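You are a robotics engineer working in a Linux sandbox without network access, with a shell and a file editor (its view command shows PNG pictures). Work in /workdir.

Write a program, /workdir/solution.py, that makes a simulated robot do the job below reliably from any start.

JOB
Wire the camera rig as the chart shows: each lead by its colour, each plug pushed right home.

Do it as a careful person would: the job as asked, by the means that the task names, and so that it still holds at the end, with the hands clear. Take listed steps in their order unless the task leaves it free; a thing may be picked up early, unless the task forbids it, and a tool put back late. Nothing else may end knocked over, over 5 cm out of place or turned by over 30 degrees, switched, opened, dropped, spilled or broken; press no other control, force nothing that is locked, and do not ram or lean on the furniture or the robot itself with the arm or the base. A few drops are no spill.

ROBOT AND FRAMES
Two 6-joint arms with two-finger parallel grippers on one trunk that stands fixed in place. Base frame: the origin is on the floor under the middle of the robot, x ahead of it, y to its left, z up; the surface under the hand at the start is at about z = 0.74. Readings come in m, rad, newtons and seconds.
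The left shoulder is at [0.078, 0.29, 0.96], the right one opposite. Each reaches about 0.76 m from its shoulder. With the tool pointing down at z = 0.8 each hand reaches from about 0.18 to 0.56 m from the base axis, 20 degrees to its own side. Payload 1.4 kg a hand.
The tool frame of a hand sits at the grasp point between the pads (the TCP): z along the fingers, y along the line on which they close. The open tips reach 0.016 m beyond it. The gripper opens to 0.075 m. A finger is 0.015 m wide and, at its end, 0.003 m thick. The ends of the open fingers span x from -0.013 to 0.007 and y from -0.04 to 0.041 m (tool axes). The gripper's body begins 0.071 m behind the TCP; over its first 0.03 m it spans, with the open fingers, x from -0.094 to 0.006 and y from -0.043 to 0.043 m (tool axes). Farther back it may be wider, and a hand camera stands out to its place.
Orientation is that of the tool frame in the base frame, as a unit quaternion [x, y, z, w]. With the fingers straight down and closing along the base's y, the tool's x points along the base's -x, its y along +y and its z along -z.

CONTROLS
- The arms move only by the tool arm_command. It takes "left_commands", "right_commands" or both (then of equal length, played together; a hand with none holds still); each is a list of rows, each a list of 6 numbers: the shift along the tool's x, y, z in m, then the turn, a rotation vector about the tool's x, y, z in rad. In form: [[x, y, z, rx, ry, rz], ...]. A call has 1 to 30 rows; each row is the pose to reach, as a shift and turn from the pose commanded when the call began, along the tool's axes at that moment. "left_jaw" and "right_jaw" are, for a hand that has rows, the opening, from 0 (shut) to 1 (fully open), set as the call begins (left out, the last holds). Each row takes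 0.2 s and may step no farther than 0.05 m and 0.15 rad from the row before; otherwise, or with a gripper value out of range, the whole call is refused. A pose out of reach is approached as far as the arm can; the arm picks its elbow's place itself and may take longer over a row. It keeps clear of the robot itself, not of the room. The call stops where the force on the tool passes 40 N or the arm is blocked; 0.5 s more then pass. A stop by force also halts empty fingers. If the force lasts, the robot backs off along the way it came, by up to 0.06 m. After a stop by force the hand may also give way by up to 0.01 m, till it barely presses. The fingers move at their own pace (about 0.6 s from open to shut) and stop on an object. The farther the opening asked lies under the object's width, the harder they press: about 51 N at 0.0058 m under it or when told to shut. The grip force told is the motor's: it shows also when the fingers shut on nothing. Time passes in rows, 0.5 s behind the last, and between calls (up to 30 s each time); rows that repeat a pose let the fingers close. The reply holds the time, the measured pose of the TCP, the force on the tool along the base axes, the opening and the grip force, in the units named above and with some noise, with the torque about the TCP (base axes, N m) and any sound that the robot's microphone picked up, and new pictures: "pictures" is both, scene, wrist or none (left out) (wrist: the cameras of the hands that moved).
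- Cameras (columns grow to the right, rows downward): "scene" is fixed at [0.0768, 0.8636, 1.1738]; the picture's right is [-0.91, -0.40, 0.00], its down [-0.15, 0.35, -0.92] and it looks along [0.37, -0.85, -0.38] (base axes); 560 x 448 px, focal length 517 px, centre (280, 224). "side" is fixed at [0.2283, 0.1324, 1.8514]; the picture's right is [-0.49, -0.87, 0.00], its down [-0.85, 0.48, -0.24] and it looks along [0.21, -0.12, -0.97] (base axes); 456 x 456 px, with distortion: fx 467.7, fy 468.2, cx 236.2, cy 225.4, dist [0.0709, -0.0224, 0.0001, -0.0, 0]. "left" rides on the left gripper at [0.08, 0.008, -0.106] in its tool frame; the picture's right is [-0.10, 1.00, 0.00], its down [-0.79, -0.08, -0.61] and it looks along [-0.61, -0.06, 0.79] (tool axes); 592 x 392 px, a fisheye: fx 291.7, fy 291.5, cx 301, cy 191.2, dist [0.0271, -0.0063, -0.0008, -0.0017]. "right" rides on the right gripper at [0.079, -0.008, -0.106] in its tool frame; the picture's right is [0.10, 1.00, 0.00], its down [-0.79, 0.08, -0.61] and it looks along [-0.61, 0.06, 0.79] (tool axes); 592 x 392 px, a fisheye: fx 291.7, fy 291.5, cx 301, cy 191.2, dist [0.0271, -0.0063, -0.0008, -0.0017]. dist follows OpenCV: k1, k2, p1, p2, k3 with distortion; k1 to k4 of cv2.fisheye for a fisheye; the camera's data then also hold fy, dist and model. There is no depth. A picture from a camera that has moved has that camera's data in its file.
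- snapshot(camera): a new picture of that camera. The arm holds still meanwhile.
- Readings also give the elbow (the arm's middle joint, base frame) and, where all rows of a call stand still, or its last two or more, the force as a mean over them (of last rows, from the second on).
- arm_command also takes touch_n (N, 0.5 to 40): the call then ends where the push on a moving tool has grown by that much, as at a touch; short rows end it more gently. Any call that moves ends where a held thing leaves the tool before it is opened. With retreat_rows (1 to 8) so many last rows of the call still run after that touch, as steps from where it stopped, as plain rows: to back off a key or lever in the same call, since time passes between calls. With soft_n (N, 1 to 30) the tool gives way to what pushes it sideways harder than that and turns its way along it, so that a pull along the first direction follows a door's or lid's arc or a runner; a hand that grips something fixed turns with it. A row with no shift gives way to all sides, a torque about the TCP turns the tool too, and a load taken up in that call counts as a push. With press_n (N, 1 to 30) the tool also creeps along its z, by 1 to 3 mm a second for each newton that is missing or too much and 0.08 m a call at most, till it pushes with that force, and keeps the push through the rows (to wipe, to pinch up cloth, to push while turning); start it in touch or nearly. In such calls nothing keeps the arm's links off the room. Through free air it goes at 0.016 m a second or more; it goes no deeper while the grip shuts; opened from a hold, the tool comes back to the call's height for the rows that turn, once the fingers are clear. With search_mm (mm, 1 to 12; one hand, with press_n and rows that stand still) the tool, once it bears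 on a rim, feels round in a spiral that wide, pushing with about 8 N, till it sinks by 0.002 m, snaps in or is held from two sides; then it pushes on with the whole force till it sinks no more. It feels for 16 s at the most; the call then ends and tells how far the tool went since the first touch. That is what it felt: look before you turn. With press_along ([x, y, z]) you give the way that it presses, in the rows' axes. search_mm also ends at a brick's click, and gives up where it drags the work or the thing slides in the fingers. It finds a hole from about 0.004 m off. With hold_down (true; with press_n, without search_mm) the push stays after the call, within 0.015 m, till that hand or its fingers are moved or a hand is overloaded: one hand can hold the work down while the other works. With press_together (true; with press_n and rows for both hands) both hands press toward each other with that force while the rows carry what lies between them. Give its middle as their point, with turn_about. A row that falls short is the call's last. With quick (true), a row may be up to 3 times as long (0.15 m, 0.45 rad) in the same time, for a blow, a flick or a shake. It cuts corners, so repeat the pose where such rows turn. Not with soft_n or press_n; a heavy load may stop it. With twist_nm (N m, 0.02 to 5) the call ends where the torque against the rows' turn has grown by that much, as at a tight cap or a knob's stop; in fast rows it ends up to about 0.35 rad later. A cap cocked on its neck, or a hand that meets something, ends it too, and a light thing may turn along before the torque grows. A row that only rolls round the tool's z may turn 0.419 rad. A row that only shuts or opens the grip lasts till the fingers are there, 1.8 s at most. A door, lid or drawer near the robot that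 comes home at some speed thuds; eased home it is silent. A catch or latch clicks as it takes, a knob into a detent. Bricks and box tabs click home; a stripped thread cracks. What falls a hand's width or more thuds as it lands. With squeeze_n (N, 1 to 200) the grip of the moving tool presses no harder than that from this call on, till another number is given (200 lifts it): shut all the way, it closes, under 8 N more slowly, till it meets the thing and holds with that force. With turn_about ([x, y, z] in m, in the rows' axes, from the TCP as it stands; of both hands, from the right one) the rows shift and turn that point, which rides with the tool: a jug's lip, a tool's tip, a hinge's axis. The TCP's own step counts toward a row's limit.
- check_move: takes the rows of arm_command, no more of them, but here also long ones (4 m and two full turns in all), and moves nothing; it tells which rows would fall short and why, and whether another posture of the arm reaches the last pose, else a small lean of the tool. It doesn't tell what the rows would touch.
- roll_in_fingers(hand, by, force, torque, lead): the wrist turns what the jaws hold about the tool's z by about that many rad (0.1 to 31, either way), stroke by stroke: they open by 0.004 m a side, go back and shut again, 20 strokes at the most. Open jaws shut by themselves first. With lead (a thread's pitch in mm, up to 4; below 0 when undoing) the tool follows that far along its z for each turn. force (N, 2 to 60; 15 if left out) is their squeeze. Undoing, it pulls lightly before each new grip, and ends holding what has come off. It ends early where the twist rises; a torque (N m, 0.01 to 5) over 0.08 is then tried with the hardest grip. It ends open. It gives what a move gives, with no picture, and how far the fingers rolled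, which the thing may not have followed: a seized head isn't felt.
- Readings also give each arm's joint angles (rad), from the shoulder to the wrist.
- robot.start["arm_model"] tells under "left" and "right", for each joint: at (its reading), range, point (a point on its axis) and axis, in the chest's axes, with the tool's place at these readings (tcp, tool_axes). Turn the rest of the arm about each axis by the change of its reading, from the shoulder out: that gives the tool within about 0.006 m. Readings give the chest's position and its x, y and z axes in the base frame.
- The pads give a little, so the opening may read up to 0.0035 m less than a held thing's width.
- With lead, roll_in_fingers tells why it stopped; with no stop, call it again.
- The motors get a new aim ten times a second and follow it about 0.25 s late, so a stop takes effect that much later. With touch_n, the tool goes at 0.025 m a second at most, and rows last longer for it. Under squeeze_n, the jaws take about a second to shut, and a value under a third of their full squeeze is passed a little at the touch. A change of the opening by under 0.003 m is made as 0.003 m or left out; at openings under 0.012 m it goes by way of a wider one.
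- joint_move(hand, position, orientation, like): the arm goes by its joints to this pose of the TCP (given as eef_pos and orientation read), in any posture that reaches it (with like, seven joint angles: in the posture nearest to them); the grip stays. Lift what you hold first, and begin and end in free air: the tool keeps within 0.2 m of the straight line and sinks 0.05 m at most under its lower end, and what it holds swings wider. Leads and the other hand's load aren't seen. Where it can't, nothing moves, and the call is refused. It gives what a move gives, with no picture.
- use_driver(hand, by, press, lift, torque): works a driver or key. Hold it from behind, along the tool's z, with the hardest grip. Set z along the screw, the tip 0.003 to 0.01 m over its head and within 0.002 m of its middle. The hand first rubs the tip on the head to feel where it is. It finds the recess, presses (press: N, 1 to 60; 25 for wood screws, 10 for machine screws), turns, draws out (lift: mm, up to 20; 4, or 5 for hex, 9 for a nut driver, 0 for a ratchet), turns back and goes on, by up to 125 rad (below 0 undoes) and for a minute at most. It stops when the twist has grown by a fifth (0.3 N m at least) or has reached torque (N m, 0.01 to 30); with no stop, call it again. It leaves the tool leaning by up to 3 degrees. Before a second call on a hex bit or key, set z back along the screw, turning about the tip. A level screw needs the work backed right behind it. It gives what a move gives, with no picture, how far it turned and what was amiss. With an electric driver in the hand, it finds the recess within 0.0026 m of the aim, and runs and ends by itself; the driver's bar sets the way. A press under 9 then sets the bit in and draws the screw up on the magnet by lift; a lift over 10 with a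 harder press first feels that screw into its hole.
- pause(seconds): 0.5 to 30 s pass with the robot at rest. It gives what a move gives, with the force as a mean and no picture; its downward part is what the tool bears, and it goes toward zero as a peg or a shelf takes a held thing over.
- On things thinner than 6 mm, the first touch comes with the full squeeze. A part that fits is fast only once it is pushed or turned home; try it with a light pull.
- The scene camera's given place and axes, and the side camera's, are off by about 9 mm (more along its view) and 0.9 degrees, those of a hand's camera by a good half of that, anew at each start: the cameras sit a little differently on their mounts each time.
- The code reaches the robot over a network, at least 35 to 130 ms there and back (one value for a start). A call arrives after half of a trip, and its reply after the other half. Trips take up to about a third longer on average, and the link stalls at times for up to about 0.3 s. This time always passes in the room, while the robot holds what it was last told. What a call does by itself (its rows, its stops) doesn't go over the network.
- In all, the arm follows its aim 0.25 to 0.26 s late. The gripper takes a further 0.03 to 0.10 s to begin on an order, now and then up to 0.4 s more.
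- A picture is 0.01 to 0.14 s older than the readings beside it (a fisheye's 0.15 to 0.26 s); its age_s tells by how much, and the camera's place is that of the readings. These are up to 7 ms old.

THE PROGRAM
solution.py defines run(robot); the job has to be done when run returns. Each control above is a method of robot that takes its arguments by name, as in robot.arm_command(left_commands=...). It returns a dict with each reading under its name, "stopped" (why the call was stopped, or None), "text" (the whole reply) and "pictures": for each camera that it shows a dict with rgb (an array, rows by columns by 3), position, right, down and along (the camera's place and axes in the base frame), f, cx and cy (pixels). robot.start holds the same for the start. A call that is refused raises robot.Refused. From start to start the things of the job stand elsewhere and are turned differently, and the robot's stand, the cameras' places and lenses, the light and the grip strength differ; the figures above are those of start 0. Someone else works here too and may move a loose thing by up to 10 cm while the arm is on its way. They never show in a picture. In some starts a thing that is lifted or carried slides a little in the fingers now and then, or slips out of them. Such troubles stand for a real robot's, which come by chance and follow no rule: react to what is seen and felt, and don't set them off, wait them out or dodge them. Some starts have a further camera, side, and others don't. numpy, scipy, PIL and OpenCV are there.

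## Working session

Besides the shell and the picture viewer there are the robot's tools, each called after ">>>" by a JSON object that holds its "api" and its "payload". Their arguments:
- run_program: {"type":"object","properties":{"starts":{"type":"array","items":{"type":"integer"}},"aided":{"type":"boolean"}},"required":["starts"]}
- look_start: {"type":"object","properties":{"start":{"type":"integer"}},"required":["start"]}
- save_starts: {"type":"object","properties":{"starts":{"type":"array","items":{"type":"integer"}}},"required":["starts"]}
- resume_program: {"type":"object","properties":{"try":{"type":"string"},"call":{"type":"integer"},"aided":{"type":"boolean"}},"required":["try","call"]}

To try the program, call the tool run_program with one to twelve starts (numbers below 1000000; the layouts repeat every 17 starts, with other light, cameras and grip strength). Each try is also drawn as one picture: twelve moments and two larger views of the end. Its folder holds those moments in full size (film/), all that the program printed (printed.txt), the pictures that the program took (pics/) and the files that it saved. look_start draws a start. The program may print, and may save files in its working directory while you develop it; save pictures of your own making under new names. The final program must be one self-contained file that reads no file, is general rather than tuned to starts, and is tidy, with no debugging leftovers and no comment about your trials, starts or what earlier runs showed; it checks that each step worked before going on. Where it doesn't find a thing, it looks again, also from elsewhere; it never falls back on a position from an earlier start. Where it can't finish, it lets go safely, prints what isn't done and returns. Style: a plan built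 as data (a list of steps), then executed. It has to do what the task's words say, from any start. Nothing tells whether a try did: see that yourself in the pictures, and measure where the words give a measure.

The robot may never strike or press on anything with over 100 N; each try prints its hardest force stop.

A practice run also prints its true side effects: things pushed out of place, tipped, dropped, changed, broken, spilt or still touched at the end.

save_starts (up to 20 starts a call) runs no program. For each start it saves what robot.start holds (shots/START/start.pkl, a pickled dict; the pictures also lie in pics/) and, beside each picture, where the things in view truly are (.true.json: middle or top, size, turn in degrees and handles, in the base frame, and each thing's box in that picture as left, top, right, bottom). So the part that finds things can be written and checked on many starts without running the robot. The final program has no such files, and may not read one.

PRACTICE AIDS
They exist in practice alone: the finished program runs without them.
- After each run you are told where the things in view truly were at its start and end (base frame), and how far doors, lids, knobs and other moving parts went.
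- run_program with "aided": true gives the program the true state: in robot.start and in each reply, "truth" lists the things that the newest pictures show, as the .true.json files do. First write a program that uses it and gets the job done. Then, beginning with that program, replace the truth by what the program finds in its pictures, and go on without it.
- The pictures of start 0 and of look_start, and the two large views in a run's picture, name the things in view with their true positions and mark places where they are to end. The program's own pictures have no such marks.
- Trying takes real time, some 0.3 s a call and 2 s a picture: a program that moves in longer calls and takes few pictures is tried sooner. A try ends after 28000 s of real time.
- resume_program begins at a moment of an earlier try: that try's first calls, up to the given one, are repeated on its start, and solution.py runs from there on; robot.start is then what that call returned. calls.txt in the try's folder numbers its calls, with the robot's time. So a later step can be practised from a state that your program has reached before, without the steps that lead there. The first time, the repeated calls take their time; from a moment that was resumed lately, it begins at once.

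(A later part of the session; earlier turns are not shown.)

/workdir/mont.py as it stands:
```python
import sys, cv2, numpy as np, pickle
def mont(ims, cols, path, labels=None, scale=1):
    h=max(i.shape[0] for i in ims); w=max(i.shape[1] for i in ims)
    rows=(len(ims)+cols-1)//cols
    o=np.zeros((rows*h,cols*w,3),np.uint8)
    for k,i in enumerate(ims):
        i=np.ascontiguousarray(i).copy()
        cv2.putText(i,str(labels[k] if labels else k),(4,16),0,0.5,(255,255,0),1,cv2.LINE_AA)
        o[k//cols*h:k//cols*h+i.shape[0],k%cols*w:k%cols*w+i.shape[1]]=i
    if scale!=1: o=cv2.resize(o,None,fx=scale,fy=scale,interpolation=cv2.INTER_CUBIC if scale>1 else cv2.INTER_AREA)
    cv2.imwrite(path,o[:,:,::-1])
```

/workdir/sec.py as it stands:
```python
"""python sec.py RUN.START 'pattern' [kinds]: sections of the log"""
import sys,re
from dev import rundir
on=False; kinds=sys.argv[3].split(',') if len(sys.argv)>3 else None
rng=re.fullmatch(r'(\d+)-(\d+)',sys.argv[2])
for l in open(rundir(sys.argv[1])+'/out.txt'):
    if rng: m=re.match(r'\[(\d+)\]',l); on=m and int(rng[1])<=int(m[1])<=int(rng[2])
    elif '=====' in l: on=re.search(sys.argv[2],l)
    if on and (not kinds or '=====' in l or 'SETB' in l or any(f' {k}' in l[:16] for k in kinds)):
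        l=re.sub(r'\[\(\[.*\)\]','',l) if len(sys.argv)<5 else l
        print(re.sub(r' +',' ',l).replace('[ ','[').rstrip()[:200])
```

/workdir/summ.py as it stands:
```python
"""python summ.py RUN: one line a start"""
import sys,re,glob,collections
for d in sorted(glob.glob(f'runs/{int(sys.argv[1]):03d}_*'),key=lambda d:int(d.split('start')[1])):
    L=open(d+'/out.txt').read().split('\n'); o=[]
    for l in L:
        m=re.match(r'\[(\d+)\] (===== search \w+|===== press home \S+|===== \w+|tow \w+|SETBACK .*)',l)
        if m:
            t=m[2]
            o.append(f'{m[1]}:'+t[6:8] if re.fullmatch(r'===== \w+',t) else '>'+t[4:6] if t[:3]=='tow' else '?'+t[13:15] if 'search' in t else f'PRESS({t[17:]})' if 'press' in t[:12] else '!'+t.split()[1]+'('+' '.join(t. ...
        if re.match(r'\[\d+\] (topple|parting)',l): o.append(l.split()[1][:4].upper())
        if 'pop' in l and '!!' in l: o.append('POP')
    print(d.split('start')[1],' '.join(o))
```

>>> {"api": "run_program", "payload": {"starts": [0,1,2,3,4,5,6,7,8,9,10,11], "aided": true}}

```text
start 0: the program ran to its end; ended at 602 s after 258 calls; force stops 0; side effects: none; picture: runs/025_start0/film.png
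truly, at the start (base frame, m): white lead middle [0.351, 0.457, 0.743]; white plug middle [0.471, 0.445, 0.747], turned -108.0 degrees; white plug middle [0.456, 0.397, 0.747], turned -108.0 degrees; red lead middle [0.331, 0.251, 0.743]; red plug middle [0.441, 0.293, 0.746], turned -80.0 degrees; red plug middle [0.45, 0.244, 0.746], turned -80.0 degrees; green lead middle [0.268, 0.178, 0.743]; green plug middle [0.388, 0.183, 0.746], turned -98.0 degrees; green plug middle [0.379, 0.135, 0.746], turned -101.0 degrees; yellow lead middle [0.364, 0.003, 0.744]; yellow plug middle [0.484, 0.027, 0.746], turned -90.0 degrees; yellow plug middle [0.481, -0.022, 0.746], turned -91.0 degrees; purple lead middle [0.342, -0.048, 0.744]; purple plug middle [0.461, -0.072, 0.746], turned -108.0 degrees; purple plug middle [0.441, -0.117, 0.746], turned -114.0 degrees; black lead middle [0.289, -0.21, 0.743]
truly, at the end (base frame, m): white lead middle [0.41, 0.339, 0.763]; white plug middle [0.525, 0.385, 0.782], turned -90.0 degrees; white plug middle [0.525, 0.295, 0.782], turned -90.0 degrees; red lead middle [0.411, 0.182, 0.762]; red plug middle [0.523, 0.245, 0.781], turned -90.0 degrees; red plug middle [0.523, 0.121, 0.781], turned -90.0 degrees; green lead middle [0.416, 0.103, 0.764]; green plug middle [0.523, 0.195, 0.781], turned -90.0 degrees; green plug middle [0.523, 0.016, 0.781], turned -90.0 degrees; yellow lead middle [0.428, -0.014, 0.774]; yellow plug middle [0.525, -0.098, 0.781], turned -91.0 degrees; yellow plug middle [0.525, 0.079, 0.781], turned -89.0 degrees; purple lead middle [0.423, -0.05, 0.768]; purple plug middle [0.525, -0.026, 0.781], turned -90.0 degrees; purple plug middle [0.525, -0.143, 0.781], turned -91.0 degrees; black lead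 middle [0.409, -0.227, 0.762]
258 calls 1 setbacks; All plugs are in.

start 1: the program ran to its end; ended at 931 s after 372 calls; force stops 0; side effects: none; picture: runs/025_start1/film.png
truly, at the start (base frame, m): white lead middle [0.356, 0.372, 0.743]; white plug middle [0.467, 0.418, 0.747], turned -79.0 degrees; white plug middle [0.477, 0.369, 0.747], turned -79.0 degrees; red lead middle [0.296, 0.201, 0.743]; red plug middle [0.408, 0.24, 0.746], turned -83.0 degrees; red plug middle [0.414, 0.191, 0.746], turned -83.0 degrees; green lead middle [0.4, 0.06, 0.743]; green plug middle [0.485, 0.144, 0.746], turned -58.0 degrees; green plug middle [0.512, 0.101, 0.746], turned -58.0 degrees; yellow lead middle [0.381, 0.009, 0.746]; yellow plug middle [0.501, 0.019, 0.746], turned -98.0 degrees; yellow plug middle [0.494, -0.031, 0.746], turned -98.0 degrees; purple lead middle [0.248, -0.063, 0.743]; purple plug middle [0.354, -0.004, 0.746], turned -73.0 degrees; purple plug middle [0.369, -0.052, 0.746], turned -73.0 degrees; black lead middle [0.398, -0.204, 0.743]
truly, at the end (base frame, m): white lead middle [0.41, 0.339, 0.761]; white plug middle [0.525, 0.385, 0.78], turned -90.0 degrees; white plug middle [0.525, 0.295, 0.781], turned -90.0 degrees; red lead middle [0.422, 0.182, 0.765]; red plug middle [0.523, 0.121, 0.781], turned -90.0 degrees; red plug middle [0.523, 0.244, 0.781], turned -89.0 degrees; green lead middle [0.431, 0.105, 0.765]; green plug middle [0.523, 0.016, 0.781], turned -90.0 degrees; green plug middle [0.523, 0.195, 0.782], turned -89.0 degrees; yellow lead middle [0.434, -0.007, 0.767]; yellow plug middle [0.525, -0.098, 0.781], turned -91.0 degrees; yellow plug middle [0.525, 0.079, 0.781],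 turned -89.0 degrees; purple lead middle [0.411, -0.087, 0.76]; purple plug middle [0.525, -0.026, 0.781], turned -90.0 degrees; purple plug middle [0.525, -0.143, 0.781], turned -90.0 degrees; black lead middle [0.409, -0.228, 0.762]
372 calls 1 setbacks; All plugs are in.

start 2: the program ran to its end; ended at 575 s after 245 calls; force stops 0; side effects: none; picture: runs/025_start2/film.png
truly, at the start (base frame, m): white lead middle [0.386, 0.411, 0.743]; white plug middle [0.499, 0.453, 0.747], turned -82.0 degrees; white plug middle [0.507, 0.403, 0.747], turned -82.0 degrees; red lead middle [0.385, 0.229, 0.743]; red plug middle [0.494, 0.276, 0.746], turned -79.0 degrees; red plug middle [0.504, 0.227, 0.746], turned -79.0 degrees; green lead middle [0.327, 0.121, 0.743]; green plug middle [0.437, 0.165, 0.746], turned -80.0 degrees; green plug middle [0.446, 0.116, 0.746], turned -80.0 degrees; yellow lead middle [0.298, -0.025, 0.743]; yellow plug middle [0.408, 0.028, 0.746], turned -76.0 degrees; yellow plug middle [0.419, -0.021, 0.746], turned -76.0 degrees; purple lead middle [0.295, -0.126, 0.744]; purple plug middle [0.394, -0.052, 0.746], turned -68.0 degrees; purple plug middle [0.421, -0.131, 0.747], turned -76.0 degrees; black lead middle [0.368, -0.185, 0.743]
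truly, at the end (base frame, m): white lead middle [0.41, 0.34, 0.763]; white plug middle [0.525, 0.385, 0.782], turned -90.0 degrees; white plug middle [0.525, 0.295, 0.782], turned -90.0 degrees; red lead middle [0.421, 0.184, 0.765]; red plug middle [0.523, 0.121, 0.781], turned -90.0 degrees; red plug middle [0.523, 0.245, 0.782], turned -90.0 degrees; green lead middle [0.416, 0.105, 0.762]; green plug middle [0.523, 0.195, 0.781], turned -89.0 degrees; green plug middle [0.523, 0.016, 0.781], turned -90.0 degrees; yellow lead middle [0.416, -0.011, 0.762]; yellow plug middle [0.525, 0.079, 0.781], turned -89.0 degrees; yellow plug middle [0.525, -0.098, 0.781], turned -90.0 degrees; purple lead middle [0.411, -0.085, 0.761]; purple plug middle [0.525, -0.026, 0.781], turned -90.0 degrees; purple plug middle [0.525, -0.143, 0.781], turned -90.0 degrees; black lead middle [0.409, -0.225, 0.762]
245 calls 0 setbacks; All plugs are in.

start 3: the program ran to its end; ended at 643 s after 282 calls; force stops 0; side effects: none; picture: runs/025_start3/film.png
truly, at the start (base frame, m): white lead middle [0.296, 0.477, 0.743]; white plug middle [0.416, 0.478, 0.747], turned -102.0 degrees; white plug middle [0.406, 0.429, 0.747], turned -102.0 degrees; red lead middle [0.3, 0.362, 0.743]; red plug middle [0.422, 0.348, 0.746], turned -105.0 degrees; red plug middle [0.398, 0.301, 0.746], turned -105.0 degrees; green lead middle [0.322, 0.276, 0.743]; green plug middle [0.435, 0.237, 0.746], turned -113.0 degrees; green plug middle [0.409, 0.197, 0.746], turned -124.0 degrees; yellow lead middle [0.332, 0.142, 0.743]; yellow plug middle [0.453, 0.139, 0.746], turned -103.0 degrees; yellow plug middle [0.441, 0.091, 0.746], turned -103.0 degrees;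 purple lead middle [0.295, -0.014, 0.743]; purple plug middle [0.416, -0.023, 0.746], turned -106.0 degrees; purple plug middle [0.402, -0.071, 0.746], turned -106.0 degrees; black lead middle [0.391, -0.118, 0.743]
truly, at the end (base frame, m): white lead middle [0.41, 0.439, 0.761]; white plug middle [0.525, 0.485, 0.781], turned -90.0 degrees; white plug middle [0.525, 0.395, 0.781], turned -90.0 degrees; red lead middle [0.411, 0.282, 0.762]; red plug middle [0.523, 0.345, 0.781], turned -90.0 degrees; red plug middle [0.523, 0.221, 0.781], turned -90.0 degrees; green lead middle [0.416, 0.205, 0.762]; green plug middle [0.523, 0.295, 0.781], turned -90.0 degrees; green plug middle [0.523, 0.116, 0.781], turned -90.0 degrees; yellow lead middle [0.416, 0.089, 0.762]; yellow plug middle [0.525, 0.179, 0.781], turned -89.0 degrees; yellow plug middle [0.525, 0.002, 0.781], turned -90.0 degrees; purple lead middle [0.411, 0.016, 0.761]; purple plug middle [0.525, 0.074, 0.781], turned -90.0 degrees; purple plug middle [0.525, -0.043, 0.781], turned -90.0 degrees; black lead middle [0.409, -0.127, 0.761]
282 calls 0 setbacks; All plugs are in.

start 4: the program ran to its end; ended at 736 s after 308 calls; force stops 0; side effects: none; picture: runs/025_start4/film.png
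truly, at the start (base frame, m): white lead middle [0.302, 0.376, 0.743]; white plug middle [0.422, 0.372, 0.747], turned -103.0 degrees; white plug middle [0.411, 0.324, 0.747], turned -105.0 degrees; red lead middle [0.355, 0.296, 0.743]; red plug middle [0.472, 0.271, 0.746], turned -115.0 degrees; red plug middle [0.451, 0.226, 0.746], turned -115.0 degrees; green lead middle [0.384, 0.157, 0.743]; green plug middle [0.503, 0.152, 0.746], turned -105.0 degrees; green plug middle [0.49, 0.103, 0.746], turned -105.0 degrees; yellow lead middle [0.377, -0.041, 0.743]; yellow plug middle [0.474, 0.031, 0.746], turned -65.0 degrees; yellow plug middle [0.496, -0.014, 0.746], turned -66.0 degrees; purple lead middle [0.308, -0.127, 0.745]; purple plug middle [0.428, -0.135, 0.746], turned 88.0 degrees; purple plug middle [0.409, -0.177, 0.747], turned 57.0 degrees; black lead middle [0.279, -0.226, 0.743]
truly, at the end (base frame, m): white lead middle [0.41, 0.338, 0.761]; white plug middle [0.525, 0.385, 0.781], turned -90.0 degrees; white plug middle [0.525, 0.295, 0.781], turned -90.0 degrees; red lead middle [0.411, 0.182, 0.762]; red plug middle [0.523, 0.245, 0.781], turned -90.0 degrees; red plug middle [0.523, 0.121, 0.781], turned -90.0 degrees; green lead middle [0.416, 0.104, 0.763]; green plug middle [0.523, 0.195, 0.781], turned -90.0 degrees; green plug middle [0.523, 0.016, 0.781], turned -90.0 degrees; yellow lead middle [0.429, -0.011, 0.767]; yellow plug middle [0.525, -0.098, 0.781], turned -90.0 degrees; yellow plug middle [0.525, 0.079, 0.781], turned -90.0 degrees; purple lead middle [0.422, -0.086, 0.765]; purple plug middle [0.525, -0.026, 0.781], turned 90.0 degrees; purple plug middle [0.525, -0.143, 0.781], turned 90.0 degrees; black lead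 middle [0.409, -0.228, 0.761]
308 calls 1 setbacks; All plugs are in.

start 5: the program ran to its end; ended at 1316 s after 483 calls; force stops 0; side effects: none; picture: runs/025_start5/film.png
truly, at the start (base frame, m): white lead middle [0.332, 0.391, 0.743]; white plug middle [0.446, 0.351, 0.747], turned -121.0 degrees; white plug middle [0.42, 0.308, 0.747], turned -121.0 degrees; red lead middle [0.382, 0.144, 0.745]; red plug middle [0.459, 0.237, 0.746], turned -52.0 degrees; red plug middle [0.487, 0.195, 0.746], turned -52.0 degrees; green lead middle [0.358, 0.105, 0.743]; green plug middle [0.479, 0.1, 0.746], turned -101.0 degrees; green plug middle [0.465, 0.068, 0.746], turned -93.0 degrees; yellow lead middle [0.305, -0.049, 0.743]; yellow plug middle [0.411, 0.011, 0.746], turned -72.0 degrees; yellow plug middle [0.426, -0.037, 0.746], turned -72.0 degrees; purple lead middle [0.394, -0.079, 0.743]; purple plug middle [0.511, -0.036, 0.746], turned -95.0 degrees; purple plug middle [0.507, -0.086, 0.746], turned -95.0 degrees; black lead middle [0.313, -0.25, 0.743]
truly, at the end (base frame, m): white lead middle [0.332, 0.392, 0.743]; white plug middle [0.446, 0.351, 0.747], turned -121.0 degrees; white plug middle [0.423, 0.314, 0.747], turned -120.0 degrees; red lead middle [0.405, 0.122, 0.754]; red plug middle [0.397, 0.237, 0.746], turned -8.0 degrees; red plug middle [0.522, 0.122, 0.78], turned -92.0 degrees; green lead middle [0.407, 0.112, 0.756]; green plug middle [0.523, 0.016, 0.781], turned -90.0 degrees; green plug middle [0.387, 0.272, 0.75], turned -15.0 degrees; yellow lead middle [0.416, -0.011, 0.761]; yellow plug middle [0.525, 0.079, 0.781], turned -90.0 degrees; yellow plug middle [0.525, -0.098, 0.781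], turned -90.0 degrees; purple lead middle [0.413, -0.1, 0.761]; purple plug middle [0.525, -0.026, 0.781], turned -90.0 degrees; purple plug middle [0.525, -0.143, 0.781], turned -90.0 degrees; black lead middle [0.409, -0.228, 0.761]
483 calls 7 setbacks; Not plugged in: RECORDER/CAM B, RECORDER/CAM A, RECORDER/LAN, NETWORK/LAN

start 6: the program ran to its end; ended at 825 s after 329 calls; force stops 0; side effects: none; picture: runs/025_start6/film.png
truly, at the start (base frame, m): white lead middle [0.382, 0.366, 0.743]; white plug middle [0.503, 0.366, 0.747], turned -102.0 degrees; white plug middle [0.492, 0.317, 0.747], turned -102.0 degrees; red lead middle [0.363, 0.26, 0.743]; red plug middle [0.482, 0.25, 0.746], turned -107.0 degrees; red plug middle [0.467, 0.202, 0.746], turned -107.0 degrees; green lead middle [0.337, 0.05, 0.743]; green plug middle [0.431, 0.123, 0.746], turned -66.0 degrees; green plug middle [0.452, 0.078, 0.746], turned -65.0 degrees; yellow lead middle [0.279, 0.023, 0.746]; yellow plug middle [0.397, 0.013, 0.747], turned -106.0 degrees; yellow plug middle [0.385, -0.042, 0.746], turned -114.0 degrees; purple lead middle [0.382, -0.143, 0.747]; purple plug middle [0.472, -0.075, 0.747], turned 133.0 degrees; purple plug middle [0.497, -0.112, 0.746], turned 102.0 degrees; black lead middle [0.392, -0.214, 0.744]
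truly, at the end (base frame, m): white lead middle [0.41, 0.339, 0.761]; white plug middle [0.525, 0.385, 0.781], turned -90.0 degrees; white plug middle [0.525, 0.295, 0.78], turned -90.0 degrees; red lead middle [0.411, 0.182, 0.764]; red plug middle [0.523, 0.245, 0.781], turned -90.0 degrees; red plug middle [0.523, 0.121, 0.782], turned -90.0 degrees; green lead middle [0.433, 0.102, 0.769]; green plug middle [0.523, 0.016, 0.781], turned -91.0 degrees; green plug middle [0.523, 0.194, 0.781], turned -88.0 degrees; yellow lead middle [0.422, 0.012, 0.763]; yellow plug middle [0.525, 0.079, 0.781], turned -90.0 degrees; yellow plug middle [0.525, -0.098, 0.781], turned -91.0 degrees; purple lead middle [0.424, -0.102, 0.767]; purple plug middle [0.525, -0.026, 0.781], turned 91.0 degrees; purple plug middle [0.525, -0.143, 0.781], turned 90.0 degrees; black lead middle [0.42, -0.191, 0.762]
329 calls 1 setbacks; All plugs are in.

start 7: the program ran to its end; ended at 635 s after 267 calls; force stops 0; side effects: none; picture: runs/025_start7/film.png
truly, at the start (base frame, m): white lead middle [0.373, 0.436, 0.743]; white plug middle [0.492, 0.458, 0.747], turned -91.0 degrees; white plug middle [0.49, 0.408, 0.747], turned -91.0 degrees; red lead middle [0.328, 0.264, 0.743]; red plug middle [0.447, 0.263, 0.746], turned -103.0 degrees; red plug middle [0.435, 0.214, 0.746], turned -103.0 degrees; green lead middle [0.306, 0.144, 0.743]; green plug middle [0.425, 0.147, 0.746], turned -101.0 degrees; green plug middle [0.416, 0.098, 0.746], turned -101.0 degrees; yellow lead middle [0.267, -0.03, 0.743]; yellow plug middle [0.366, 0.039, 0.746], turned -67.0 degrees; yellow plug middle [0.386, -0.007, 0.746], turned -67.0 degrees; purple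 lead middle [0.293, -0.13, 0.743]; purple plug middle [0.4, -0.074, 0.746], turned -74.0 degrees; purple plug middle [0.414, -0.123, 0.746], turned -74.0 degrees; black lead middle [0.345, -0.228, 0.743]
truly, at the end (base frame, m): white lead middle [0.41, 0.339, 0.763]; white plug middle [0.525, 0.385, 0.782], turned -90.0 degrees; white plug middle [0.525, 0.295, 0.782], turned -90.0 degrees; red lead middle [0.411, 0.182, 0.762]; red plug middle [0.523, 0.245, 0.781], turned -90.0 degrees; red plug middle [0.523, 0.121, 0.781], turned -90.0 degrees; green lead middle [0.416, 0.105, 0.762]; green plug middle [0.523, 0.195, 0.781], turned -90.0 degrees; green plug middle [0.523, 0.016, 0.781], turned -90.0 degrees; yellow lead middle [0.416, -0.01, 0.762]; yellow plug middle [0.525, 0.079, 0.781], turned -90.0 degrees; yellow plug middle [0.525, -0.098, 0.781], turned -90.0 degrees; purple lead middle [0.411, -0.085, 0.761]; purple plug middle [0.525, -0.026, 0.781], turned -90.0 degrees; purple plug middle [0.525, -0.143, 0.781], turned -90.0 degrees; black lead middle [0.409, -0.228, 0.762]
267 calls 1 setbacks; All plugs are in.

start 8: the program ran to its end; ended at 611 s after 257 calls; force stops 0; side effects: none; picture: runs/025_start8/film.png
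truly, at the start (base frame, m): white lead middle [0.39, 0.445, 0.743]; white plug middle [0.51, 0.448, 0.747], turned -101.0 degrees; white plug middle [0.501, 0.399, 0.747], turned -101.0 degrees; red lead middle [0.303, 0.25, 0.744]; red plug middle [0.422, 0.281, 0.746], turned -85.0 degrees; red plug middle [0.416, 0.237, 0.746], turned -83.0 degrees; green lead middle [0.362, 0.211, 0.743]; green plug middle [0.48, 0.178, 0.746], turned -120.0 degrees; green plug middle [0.449, 0.136, 0.746], turned -108.0 degrees; yellow lead middle [0.327, 0.005, 0.744]; yellow plug middle [0.447, 0.042, 0.746], turned -82.0 degrees; yellow plug middle [0.442, -0.011, 0.746], turned -83.0 degrees; purple lead middle [0.315, -0.054, 0.744]; purple plug middle [0.433, -0.049, 0.746], turned -101.0 degrees; purple plug middle [0.429, -0.101, 0.746], turned -100.0 degrees; black lead middle [0.291, -0.33, 0.743]
truly, at the end (base frame, m): white lead middle [0.41, 0.339, 0.76]; white plug middle [0.525, 0.385, 0.781], turned -90.0 degrees; white plug middle [0.525, 0.295, 0.78], turned -90.0 degrees; red lead middle [0.411, 0.182, 0.762]; red plug middle [0.523, 0.245, 0.781], turned -90.0 degrees; red plug middle [0.523, 0.121, 0.781], turned -90.0 degrees; green lead middle [0.416, 0.105, 0.763]; green plug middle [0.523, 0.195, 0.781], turned -90.0 degrees; green plug middle [0.523, 0.016, 0.781], turned -90.0 degrees; yellow lead middle [0.416, -0.018, 0.764]; yellow plug middle [0.525, 0.079, 0.781], turned -89.0 degrees; yellow plug middle [0.525, -0.098, 0.781], turned -90.0 degrees; purple lead middle [0.419, -0.09, 0.762]; purple plug middle [0.525, -0.026, 0.781], turned -90.0 degrees; purple plug middle [0.525, -0.143, 0.781], turned -90.0 degrees; black lead middle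 [0.411, -0.244, 0.763]
257 calls 0 setbacks; All plugs are in.

start 9: the program ran to its end; ended at 692 s after 296 calls; force stops 0; side effects: none; picture: runs/025_start9/film.png
truly, at the start (base frame, m): white lead middle [0.37, 0.228, 0.744]; white plug middle [0.472, 0.293, 0.747], turned -71.0 degrees; white plug middle [0.489, 0.246, 0.747], turned -70.0 degrees; red lead middle [0.387, 0.188, 0.743]; red plug middle [0.509, 0.192, 0.746], turned -103.0 degrees; red plug middle [0.493, 0.142, 0.746], turned -97.0 degrees; green lead middle [0.332, 0.078, 0.743]; green plug middle [0.449, 0.053, 0.746], turned -114.0 degrees; green plug middle [0.429, 0.008, 0.746], turned -114.0 degrees; yellow lead middle [0.285, -0.032, 0.743]; yellow plug middle [0.404, -0.053, 0.746], turned -112.0 degrees; yellow plug middle [0.386, -0.099, 0.746], turned -112.0 degrees; purple lead middle [0.371, -0.128, 0.743]; purple plug middle [0.491, -0.143, 0.746], turned -110.0 degrees; purple plug middle [0.474, -0.19, 0.746], turned -110.0 degrees; black lead middle [0.371, -0.327, 0.743]
truly, at the end (base frame, m): white lead middle [0.413, 0.219, 0.762]; white plug middle [0.525, 0.284, 0.782], turned -89.0 degrees; white plug middle [0.525, 0.195, 0.782], turned -90.0 degrees; red lead middle [0.416, 0.108, 0.763]; red plug middle [0.522, 0.146, 0.78], turned -92.0 degrees; red plug middle [0.523, 0.021, 0.781], turned -91.0 degrees; green lead middle [0.416, 0.005, 0.763]; green plug middle [0.523, 0.095, 0.781], turned -90.0 degrees; green plug middle [0.523, -0.084, 0.781], turned -91.0 degrees; yellow lead middle [0.416, -0.11, 0.762]; yellow plug middle [0.525, -0.021, 0.781], turned -90.0 degrees; yellow plug middle [0.525, -0.198, 0.781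], turned -90.0 degrees; purple lead middle [0.411, -0.187, 0.761]; purple plug middle [0.525, -0.126, 0.781], turned -90.0 degrees; purple plug middle [0.525, -0.243, 0.781], turned -90.0 degrees; black lead middle [0.409, -0.328, 0.762]
296 calls 1 setbacks; All plugs are in.

start 10: the program ran to its end; ended at 575 s after 249 calls; force stops 0; side effects: none; picture: runs/025_start10/film.png
truly, at the start (base frame, m): white lead middle [0.374, 0.473, 0.743]; white plug middle [0.493, 0.456, 0.747], turned -110.0 degrees; white plug middle [0.476, 0.409, 0.747], turned -110.0 degrees; red lead middle [0.402, 0.252, 0.744]; red plug middle [0.488, 0.333, 0.746], turned -59.0 degrees; red plug middle [0.515, 0.291, 0.746], turned -59.0 degrees; green lead middle [0.358, 0.193, 0.743]; green plug middle [0.474, 0.198, 0.746], turned -98.0 degrees; green plug middle [0.47, 0.151, 0.746], turned -100.0 degrees; yellow lead middle [0.367, 0.117, 0.743]; yellow plug middle [0.486, 0.095, 0.746], turned -113.0 degrees; yellow plug middle [0.467, 0.049, 0.746], turned -113.0 degrees; purple lead middle [0.262, -0.146, 0.743]; purple plug middle [0.372, -0.095, 0.746], turned -77.0 degrees; purple plug middle [0.383, -0.144, 0.746], turned -77.0 degrees; black lead middle [0.366, -0.226, 0.743]
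truly, at the end (base frame, m): white lead middle [0.41, 0.339, 0.762]; white plug middle [0.525, 0.385, 0.782], turned -90.0 degrees; white plug middle [0.525, 0.295, 0.781], turned -90.0 degrees; red lead middle [0.414, 0.164, 0.765]; red plug middle [0.523, 0.245, 0.782], turned -89.0 degrees; red plug middle [0.523, 0.121, 0.781], turned -90.0 degrees; green lead middle [0.423, 0.098, 0.763]; green plug middle [0.523, 0.195, 0.781], turned -90.0 degrees; green plug middle [0.523, 0.016, 0.781], turned -90.0 degrees; yellow lead middle [0.416, -0.01, 0.761]; yellow plug middle [0.525, 0.079, 0.781], turned -90.0 degrees; yellow plug middle [0.525, -0.098, 0.781], turned -90.0 degrees; purple lead middle [0.411, -0.085, 0.761]; purple plug middle [0.525, -0.026, 0.781], turned -90.0 degrees; purple plug middle [0.525, -0.143, 0.781], turned -90.0 degrees; black lead middle [0.409, -0.224, 0.762]
249 calls 1 setbacks; All plugs are in.

start 11: the program ran to its end; ended at 1137 s after 472 calls; force stops 0; side effects: none; picture: runs/025_start11/film.png
truly, at the start (base frame, m): white lead middle [0.32, 0.342, 0.744]; white plug middle [0.438, 0.364, 0.747], turned -91.0 degrees; white plug middle [0.438, 0.32, 0.747], turned -89.0 degrees; red lead middle [0.35, 0.287, 0.744]; red plug middle [0.467, 0.268, 0.746], turned -109.0 degrees; red plug middle [0.45, 0.222, 0.746], turned -111.0 degrees; green lead middle [0.353, 0.099, 0.743]; green plug middle [0.458, 0.155, 0.746], turned -74.0 degrees; green plug middle [0.471, 0.106, 0.746], turned -74.0 degrees; yellow lead middle [0.342, 0.013, 0.743]; yellow plug middle [0.462, 0.022, 0.746], turned -98.0 degrees; yellow plug middle [0.456, -0.028, 0.746], turned -98.0 degrees; purple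 lead middle [0.358, -0.085, 0.743]; purple plug middle [0.476, -0.115, 0.746], turned -116.0 degrees; purple plug middle [0.454, -0.16, 0.746], turned -116.0 degrees; black lead middle [0.362, -0.274, 0.743]
truly, at the end (base frame, m): white lead middle [0.393, 0.316, 0.753]; white plug middle [0.525, 0.385, 0.781], turned -90.0 degrees; white plug middle [0.466, 0.282, 0.748], turned -51.0 degrees; red lead middle [0.414, 0.191, 0.757]; red plug middle [0.522, 0.246, 0.78], turned -94.0 degrees; red plug middle [0.523, 0.121, 0.781], turned -90.0 degrees; green lead middle [0.416, 0.105, 0.762]; green plug middle [0.523, 0.195, 0.781], turned -90.0 degrees; green plug middle [0.523, 0.016, 0.781], turned -90.0 degrees; yellow lead middle [0.416, -0.011, 0.762]; yellow plug middle [0.525, 0.079, 0.781], turned -90.0 degrees; yellow plug middle [0.525, -0.098, 0.781], turned -90.0 degrees; purple lead middle [0.411, -0.084, 0.761]; purple plug middle [0.525, -0.026, 0.781], turned -90.0 degrees; purple plug middle [0.525, -0.143, 0.781], turned -91.0 degrees; black lead middle [0.409, -0.225, 0.761]
472 calls 7 setbacks; Not plugged in: RECORDER/LAN
```

```bash
cd /workdir; python summ.py 25
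```

```text
0 20:or 33:or 46:bl 61:bl 75:pu >ye 85:pu 101:pu 115:ye 130:ye !pick(the plug) 139:ye >ye 149:ye 164:gr 177:gr 190:re 203:re 217:wh 233:wh
1 20:or 36:or 51:bl 64:bl >bl 74:bl 88:pu >ye 98:pu 112:pu >ye 122:pu >pu 133:pu >pu 144:pu >pu 155:pu >pu 167:pu 181:ye >gr 192:ye 207:ye >ye 219:ye 232:gr >re 242:gr 255:gr >gr 265:gr 278:re >re 288:re !pick(the hand) 294:re >re 304:re 321:re 340:wh 353:wh
2 20:or 33:or 47:bl 63:bl 79:pu >ye 89:pu ?pu 103:pu 117:ye 132:ye 145:gr >re 155:gr 168:gr 182:re 196:re 209:wh 226:wh
3 20:or >or 30:or 43:or 56:bl >pu 66:bl >bl 76:bl 89:bl 102:pu >ye 113:pu 129:pu 147:ye >gr 157:ye 170:ye 183:gr >re 193:gr 206:gr 220:re 233:re 246:wh ?wh 261:wh
4 20:or 34:or 47:bl >pu 57:bl 70:bl 83:pu >ye 93:pu >pu 103:pu 116:pu !pick(the plug) 125:pu >pu 135:pu 150:ye >gr 160:ye 178:ye >ye 190:ye 203:gr >re 213:gr 226:gr >gr 236:gr 249:re 262:re 275:wh ?wh 289:wh
5 20:or >bl 30:or >or ?bl 42:or >or 53:or >or !pick(plug alone) 61:or >or 72:or 85:or 98:bl 111:bl 124:pu >ye ?pu 155:pu >pu 166:pu 179:pu >pu !pick(plug alone) 186:pu >pu 196:pu 210:ye >gr 220:ye >gr 230:ye 248:ye 262:gr >re ?re 276:gr 289:gr >gr 301:gr >gr 312:gr >re 323:gr >re 334:gr >re 344:gr >re ?gr 355:gr 371:re >re 381:re 397:re >re PART PART PART PART !pick(the plug) ?re 409:re >re PART PART PART PART !pick(plug alone) 421:re >re PART PART PART PART !pick(the plug) 431:re >re PART PART !pick(plug alone) 441:re >re 452:re >re PART PART PART PART POP !pick(plug alone) ?gr 472:gr >gr
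6 20:or >bl 30:or 43:or 57:bl >bl 68:bl 81:bl 96:pu >ye 106:pu 119:pu 137:ye >gr 148:ye 166:ye >gr !pick(the plug) 172:ye >gr 183:ye >gr 193:ye 208:gr >re 218:gr >re 228:gr 242:gr >gr 253:gr 266:re 279:re 293:wh 310:wh
7 20:or 33:or 46:bl 59:bl 72:pu >ye 82:pu ?pu 96:pu 110:ye >gr 120:ye 138:ye 151:gr >re 161:gr 174:gr 189:re 202:re !pick(the fingers) 212:re 226:wh 240:wh
8 20:or 33:or >bl 43:or >or 53:or 67:bl 84:bl 97:pu >ye 107:pu 120:pu 134:ye 149:ye 162:gr 175:gr 188:re 201:re 214:wh >wh 224:wh 237:wh
9 19:or 32:or 45:bl 58:bl 74:pu 90:pu 103:ye >gr 115:ye 134:ye 148:gr 164:gr 179:re 197:re >re 207:re >wh 218:re >wh 228:re 242:wh >wh PART PART !pick(plug alone) 251:wh >wh 261:wh 274:wh
10 20:or >bl 31:or ?or 45:or 58:bl 71:bl 86:pu 99:pu 113:ye 128:ye 142:gr 156:gr 170:re >re !pick(the plug) 176:re >re 186:re 199:re 214:wh 228:wh
11 20:or >bl 30:or >or 40:or 53:or >or 63:or 76:bl >pu 86:bl 99:bl PART 115:pu >ye 125:pu 138:pu 154:ye >gr 165:ye 182:ye 195:gr >re 205:gr 218:gr 231:re ?wh 246:re 259:wh 273:wh >wh PART !pick(plug alone) 280:wh >wh PART 291:wh >wh PART !pick(plug alone) 299:wh >wh PART !pick(plug alone) 308:wh !approach(it was) ?wh 313:wh >wh PART PART PART PART POP !pick(plug alone) ?re ?re 382:wh !approach(it was) 387:re >wh PART 398:re 413:wh >wh PART !pick(plug alone) 422:wh >wh PART 433:wh >wh PART 443:wh >wh PART 453:wh >wh PART
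```

```bash
cd /workdir; cat raw.py; python sec.py 25.5 262-400 note,tow,put,way,seat,'!!' | cut -c1-190
```

```text
"""python raw.py RUN.START:call,call ... [-s scale] [-c cols] [-k crop]: raw pictures"""
import sys
from dev import *
from mont import mont
a=sys.argv[1:]; opt={'-s':'1','-c':'3','-k':'None'}
for k in opt:
    if k in a: i=a.index(k); opt[k]=a[i+1]; del a[i:i+2]
ims=[];lab=[];crop=eval(opt['-k']); sc=float(opt['-s'])
for x in a:
    run,calls=x.split(':'); st,log=load(run)
    for c in map(int,calls.split(',')):
        while not log[c-1][2]['pictures']: c+=1
        for p in unpack(log[c-1][2])['pictures'].values():
            im=np.rot90(p['rgb'],2); im=np.clip(im*(110/max(np.median(im),30)),0,255).astype(np.uint8)
            if crop: im=im[crop[1]:crop[3],crop[0]:crop[2]]
            ims.append(cv2.resize(im,None,fx=sc,fy=sc,interpolation=cv2.INTER_CUBIC)); lab.append(f'{run} {c}')
mont(ims,int(opt['-c']),'v/a.png',lab)
[262] note 21 [0.2 -0.7 0.9 -0.2 -0.3 0.3] gr(-58,125,-3 s1.17 c0.00 v0.00 t22) re(-67,248,37 s1.18 c0.00 v0.00 t22) wh(-107,301,-30 s1.41 c0.00 v0.00 t22) wh(-81,344,-30 s1.41 c0.00 v0.00 t
[262] ===== green CAMERA B/DATA [-57.7 125.4 -35.8 0.0 0.0 -3.3] try 1
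[263] note 19 [-0.1 -0.2 1.1 -0.4 0.0 -0.0] gr(-57,126,-3 s1.31 c0.00 v0.00 t0) re(-39,206,37 s1.37 c0.03 v0.00 t8) re(-67,248,38 s1.27 c0.03 v0.00 t8) wh(-106,300,-30 s1.38 c0.00 v0.00 t17)
[263] tow red left [-38.6 206.5 -35.9 0.0 0.0 37.4] [-24.0 0.0 0.0 0.0 0.0 0.0] 24 False 0.02
[266] put down [-104.0 262.5 -35.8 0.0 0.0 51.6]
[266] way [-38.2 207.1 -32.3] top -15
[271] note 18 [0.6 -0.8 0.8 -0.2 -0.2 0.3] gr(-81,149,0 s1.26 c0.00 v0.00 t0) re(-100,268,63 s1.09 c0.35 v0.00 t10) wh(-107,300,-30 s1.36 c0.00 v0.00 t22)
[272] note 21 [0.4 0.3 -0.8 0.3 -0.2 -0.0] gr(-81,149,-0 s1.34 c0.00 v0.00 t22) gr(-144,210,61 s1.23 c0.55 v0.00 t22) re(-99,265,62 s1.13 c0.58 v0.00 t22) wh(-107,300,-30 s1.40 c0.00 v0.00 t
[272] ===== search red
[273] note 22 [-0.3 -0.2 -0.1 0.0 0.0 -0.0] gr(-81,149,0 s1.25 c0.00 v0.00 t22) gr(-144,211,61 s1.23 c0.63 v0.00 t22) re(-99,265,62 s1.12 c0.56 v0.00 t22) wh(-107,300,-30 s1.40 c0.00 v0.00 t
[274] note 20 [0.2 0.2 0.5 -0.4 -0.1 0.1] gr(-81,151,2 s1.26 c0.00 v0.00 t22) gr(-145,212,62 s1.30 c0.55 v0.00 t22) wh(-107,301,-30 s1.40 c0.00 v0.00 t19) wh(-81,344,-30 s1.39 c0.00 v0.00 t2
[275] note 26 [-0.2 -0.0 0.2 0.5 -0.2 -0.1] gr(-81,149,1 s1.39 c0.00 v0.00 t20) gr(-144,210,61 s1.33 c0.64 v0.00 t21) re(-99,270,63 s1.16 c0.38 v0.00 t22) wh(-107,300,-30 s1.41 c0.00 v0.00 t
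[276] note 17 [0.1 -0.5 0.8 -0.7 -0.1 0.3] gr(-146,212,63 s1.18 c0.36 v0.00 t22) gr(-81,151,2 s1.25 c0.00 v0.00 t22) re(-99,255,58 s1.04 c0.61 v0.00 t5) wh(-107,302,-30 s1.40 c0.00 v0.00 t20
[276] ===== green CAMERA B/DATA [-81.3 151.3 -35.8 0.0 0.0 2.2] try 1
[277] note 24 [-0.3 1.0 -1.6 0.5 0.2 -0.3] gr(-81,150,1 s1.34 c0.00 v0.00 t9) gr(-144,210,60 s1.22 c0.54 v0.00 t6) re(-97,270,62 s1.08 c0.42 v0.00 t22) wh(-107,300,-30 s1.41 c0.00 v0.00 t8) 
[280] way [-78.5 149.5 -34.0] top 20
[284] !! arm_command ['heard: snap']
[288] seat CAMERA B/DATA 27 [1.0 0.4 -0.3 -0.0 -1.5 0.1] 1.0 1.0 [1.0 0.8]
[288] note 27 [-0.3 -0.2 -0.1 0.2 -0.1 0.1]
[289] note 15 [1.0 -0.1 1.0 -0.4 -0.5 0.4] gr(-124,202,89 s1.26 c0.65 v0.00 t22) wh(-107,301,-31 s1.42 c0.00 v0.00 t20) wh(-81,344,-30 s1.43 c0.00 v0.00 t22)
[289] ===== green RECORDER/CAM B [-124.4 201.5 -35.8 0.0 0.0 89.0] try 1
[290] note 11 [-0.4 -0.2 0.3 0.0 -0.0 -0.0] gr(-125,200,89 s1.29 c0.57 v0.00 t14) re(-111,270,93 s1.10 c0.68 v0.00 t22)
[290] tow green left [-124.6 200.4 -35.8 0.0 0.0 89.3] [-50.0 -0.3 -3.0 0.0 0.0 3.0] 24 True 0.13
[294] put down [-140.0 224.4 -35.8 0.0 0.0 51.6]
[294] way [-124.6 196.9 -35.1] top -35
[300] note 12 [0.3 -0.5 1.2 -0.3 -0.1 0.3] gr(-158,219,97 s1.27 c0.20 v0.00 t15) re(-111,269,96 s1.04 c0.78 v0.00 t22)
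[301] note 19 [0.4 0.8 -0.2 -0.2 -0.2 -0.1] gr(-157,221,96 s1.22 c0.27 v0.00 t22) re(-108,265,61 s0.98 c0.22 v0.02 t7) wh(-107,301,-30 s1.41 c0.00 v0.00 t20) wh(-81,344,-30 s1.38 c0.00 v0.00
[301] ===== green RECORDER/CAM B [-157.3 220.8 -35.8 0.0 0.0 96.0] try 2
[302] note 11 [-0.6 -0.2 -0.3 0.1 0.1 -0.0] gr(-158,219,97 s1.25 c0.19 v0.00 t18) re(-110,270,95 s1.05 c0.73 v0.00 t22)
[302] tow green left [-157.9 219.2 -35.9 0.0 0.0 96.7] [-10.0 0.0 0.0 0.0 0.0 0.0] 24 True 0.1
[305] put down [-128.0 163.2 -35.8 0.0 0.0 51.6]
[305] way [-155.9 220.4 -36.0] top -15
[311] note 0 [0.0 0.0 0.0 0.0 0.0 0.0] gr(-129,174,88 s1.18 c0.58 v0.00 t22) re(-118,237,91 s1.17 c0.42 v0.00 t22)
[312] note 17 [0.3 1.2 0.1 0.0 -0.1 0.1] gr(-131,174,89 s1.32 c0.52 v0.00 t22) re(-115,244,92 s1.10 c0.76 v0.00 t22) wh(-107,301,-30 s1.41 c0.00 v0.00 t21) wh(-81,343,-30 s1.42 c0.00 v0.00 t
[312] ===== green RECORDER/CAM B [-130.8 174.1 -35.8 0.0 0.0 88.8] try 3
[313] note 13 [-0.0 -0.4 0.3 -0.2 0.1 0.1] gr(-131,174,90 s1.33 c0.50 v0.00 t1) re(-116,248,93 s1.05 c0.74 v0.00 t16)
[313] tow red left [-115.9 247.5 -35.8 0.0 0.0 93.1] [-50.0 0.3 -3.0 0.0 0.0 -3.0] 24 True 0.0
[316] put down [-140.0 203.5 -35.8 0.0 0.0 51.6]
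[316] way [-116.0 245.0 -34.2] top -34
[322] note 0 [0.0 0.0 0.0 0.0 0.0 0.0] gr(-143,167,87 s1.06 c0.45 v0.00 t2) re(-171,230,84 s0.87 c0.44 v0.00 t22) re(-156,228,88 s0.93 c0.61 v0.00 t22)
[323] note 18 [0.6 0.6 -0.5 0.0 -0.2 0.1] gr(-143,164,88 s1.19 c0.40 v0.00 t2) re(-172,227,84 s1.01 c0.39 v0.00 t22) re(-156,225,88 s1.04 c0.69 v0.00 t22) wh(-107,301,-30 s1.42 c0.00 v0.00 t
[323] ===== green RECORDER/CAM B [-143.5 164.1 -35.8 0.0 0.0 87.7] try 3
[324] note 12 [-0.1 -0.1 0.3 -0.2 0.1 0.1] gr(-144,163,88 s1.17 c0.48 v0.00 t2) re(-173,225,85 s0.98 c0.40 v0.00 t10) re(-157,223,88 s1.04 c0.67 v0.00 t21)
[324] tow red left [-156.8 223.3 -35.9 0.0 0.0 88.0] [-43.0 0.0 0.0 0.0 0.0 0.0] 24 True 0.04
[327] put down [-122.0 211.3 -35.8 0.0 0.0 51.6]
[327] way [-157.0 220.9 -34.0] top -34
[333] note 13 [-0.0 0.0 0.8 -0.1 -0.0 0.1] gr(-138,161,85 s1.20 c0.35 v0.00 t3) re(-172,222,84 s1.08 c0.03 v0.00 t6) re(-132,219,72 s1.25 c0.00 v0.00 t14)
[334] note 18 [0.2 0.2 -0.4 0.1 -0.2 0.0] gr(-138,162,85 s1.26 c0.38 v0.00 t2) re(-173,224,84 s1.21 c0.00 v0.00 t22) re(-132,221,73 s1.34 c0.02 v0.00 t22) wh(-107,301,-30 s1.41 c0.00 v0.00 t
[334] ===== green RECORDER/CAM B [-138.2 161.7 -35.8 0.0 0.0 84.6] try 3
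[335] note 11 [-0.2 -0.1 0.3 -0.1 0.0 0.0] gr(-138,161,85 s1.17 c0.36 v0.00 t2) re(-172,222,84 s1.10 c0.02 v0.00 t7) re(-132,219,73 s1.29 c0.00 v0.00 t14)
[335] tow red left [-132.1 219.2 -36.0 0.0 0.0 72.8] [-24.0 0.0 0.0 0.0 0.0 0.0] 24 False 0.01
[338] put down [-128.0 263.2 -35.8 0.0 0.0 51.6]
[338] way [-130.8 220.7 -35.1] top -15
[343] note 18 [-0.3 -0.2 1.3 -0.4 0.0 0.0] gr(-133,200,87 s1.20 c0.59 v0.00 t5) re(-176,250,76 s1.06 c0.01 v0.00 t2) re(-139,267,81 s1.30 c0.05 v0.00 t15) wh(-107,300,-29 s1.41 c0.00 v0.00 t
[344] note 19 [0.3 0.7 -0.5 0.0 -0.2 -0.1] gr(-133,201,87 s1.20 c0.55 v0.00 t7) re(-175,252,74 s1.14 c0.00 v0.00 t22) re(-139,268,81 s1.32 c0.03 v0.00 t22) wh(-107,301,-30 s1.40 c0.00 v0.00 
[344] ===== green RECORDER/CAM B [-133.4 200.6 -35.8 0.0 0.0 86.7] try 3
[345] note 14 [-0.3 -0.2 0.3 -0.1 -0.0 -0.1] gr(-135,200,88 s1.21 c0.59 v0.00 t7) re(-176,249,75 s1.20 c0.00 v0.00 t11) re(-140,267,81 s1.31 c0.00 v0.00 t22) wh(-107,299,-30 s1.33 c0.00 v0.0
[345] tow red left [-176.5 249.4 -35.9 0.0 0.0 74.6] [-24.0 0.0 0.0 0.0 0.0 0.0] 24 False 0.01
[348] put down [-56.0 325.4 -35.8 0.0 0.0 50.0]
[348] way [-175.1 251.5 -36.3] top -15
[353] note 19 [-0.5 -0.1 1.4 -0.6 0.1 -0.0] re(-71,308,66 s1.22 c0.08 v0.00 t6) wh(-107,301,-31 s1.41 c0.72 v0.00 t22) wh(-81,344,-30 s1.41 c0.00 v0.00 t22)
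[354] note 19 [0.7 0.7 -0.7 0.3 -0.2 -0.0] re(-137,294,111 s1.36 c0.07 v0.00 t22) re(-71,308,67 s1.31 c0.24 v0.00 t22) wh(-107,301,-30 s1.42 c0.72 v0.00 t20) wh(-81,344,-30 s1.42 c0.00 v0.00
[354] ===== search green
[355] note 27 [0.2 -0.1 -1.2 0.5 -0.0 0.0] gr(-68,235,71 s1.35 c0.00 v0.00 t3) re(-136,293,111 s1.34 c0.00 v0.00 t22) re(-71,308,66 s1.22 c0.12 v0.00 t22) wh(-107,300,-30 s1.34 c0.57 v0.00 t
[355] ===== green RECORDER/CAM B [-67.6 234.9 -35.8 0.0 0.0 71.3] try 3
[356] note 20 [-0.2 -0.7 0.8 -0.2 0.0 0.1] gr(-67,235,71 s1.27 c0.00 v0.00 t4) re(-135,292,111 s1.31 c0.03 v0.00 t21) wh(-106,299,-30 s1.32 c0.70 v0.00 t22)
[359] way [-63.9 234.1 -32.7] top 0
[366] !! arm_command ['heard: snap']
[370] seat RECORDER/CAM B 22 [1.4 0.1 -0.7 0.5 -1.1 0.2] 0.99 1.0 [1.4 1.0]
[370] note 22 [0.1 0.3 0.6 0.1 -0.1 0.2] re(-78,298,61 s1.19 c0.00 v0.00 t1)
[371] note 14 [0.8 -0.2 0.0 -0.2 -0.3 0.2] re(-136,297,101 s1.26 c0.08 v0.00 t22) wh(-81,344,-30 s1.42 c0.00 v0.00 t22)
[371] ===== red CAMERA A/DATA [-136.4 297.2 -35.9 0.0 0.0 101.3] try 1
[372] note 15 [-0.2 -0.2 0.4 -0.1 -0.0 0.0] re(-137,296,102 s1.30 c0.03 v0.00 t22) reE(-77,296,57 s0.94 c0.30 v0.00 t16) wh(-107,300,-30 s1.29 c0.69 v0.00 t22) wh(-81,343,-29 s1.40 c0.00 v0.
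[372] tow red left [-136.8 296.1 -36.0 0.0 0.0 101.6] [-24.0 0.0 0.0 0.0 0.0 0.0] 24 True 0.0
[375] put down [-136.8 296.1 -36.0 0.0 0.0 101.6]
[375] way [-134.9 298.4 -35.4] top -15
[380] note 15 [-0.3 0.5 0.5 -0.1 0.0 0.1] re(-138,297,101 s1.32 c0.03 v0.00 t22) re(-83,298,63 s1.33 c0.03 v0.00 t16) wh(-105,304,-28 s1.38 c0.74 v0.00 t22) wh(-81,343,-29 s1.41 c0.00 v0.00 
[381] note 13 [0.7 -0.2 -0.8 0.0 -0.2 0.0] re(-138,298,101 s1.27 c0.08 v0.00 t22) wh(-81,344,-30 s1.42 c0.00 v0.00 t22)
[381] ===== red CAMERA A/DATA [-137.5 297.9 -35.9 0.0 0.0 101.1] try 2
[382] note 14 [-0.7 0.4 0.2 -0.0 0.1 -0.1] re(-138,297,101 s1.31 c0.04 v0.00 t22) re(-83,298,63 s1.22 c0.04 v0.00 t16) wh(-105,304,-28 s1.39 c0.72 v0.00 t22) wh(-81,343,-29 s1.41 c0.00 v0.00
[385] way [-133.0 298.9 -33.8] top 20
[392] !! arm_command ['heard: snap']
[396] seat CAMERA A/DATA 23 [1.0 -0.1 -0.4 0.1 -0.9 -0.1] 1.0 1.0 [1.0 0.6]
[396] note 23 [-0.1 0.2 1.1 0.1 -0.1 0.2] re(-80,209,94 s1.20 c0.09 v0.00 t14)
[397] note 18 [0.7 -0.0 0.4 -0.1 -0.3 0.1] wh(-105,305,-28 s1.43 c0.00 v0.00 t21) wh(-81,344,-30 s1.39 c0.00 v0.00 t22)
[397] ===== red RECORDER/CAM A [-79.7 208.8 -35.8 0.0 0.0 93.8] try 1
[398] note 13 [-0.3 -0.2 0.3 -0.0 0.0 0.0] re(-80,208,92 s1.23 c0.14 v0.00 t11) wh(-104,303,-28 s1.34 c0.00 v0.00 t22)
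[398] tow red left [-79.8 208.2 -35.8 0.0 0.0 92.4] [-10.0 0.0 0.0 0.0 0.0 0.0] 24 True 0.08
```

```bash
cd /workdir; python raw.py 25.5:262,263,272,276,289,301,323,344,355,371,397,472 -s 0.9 -c 3
```

```text
(no output)
```

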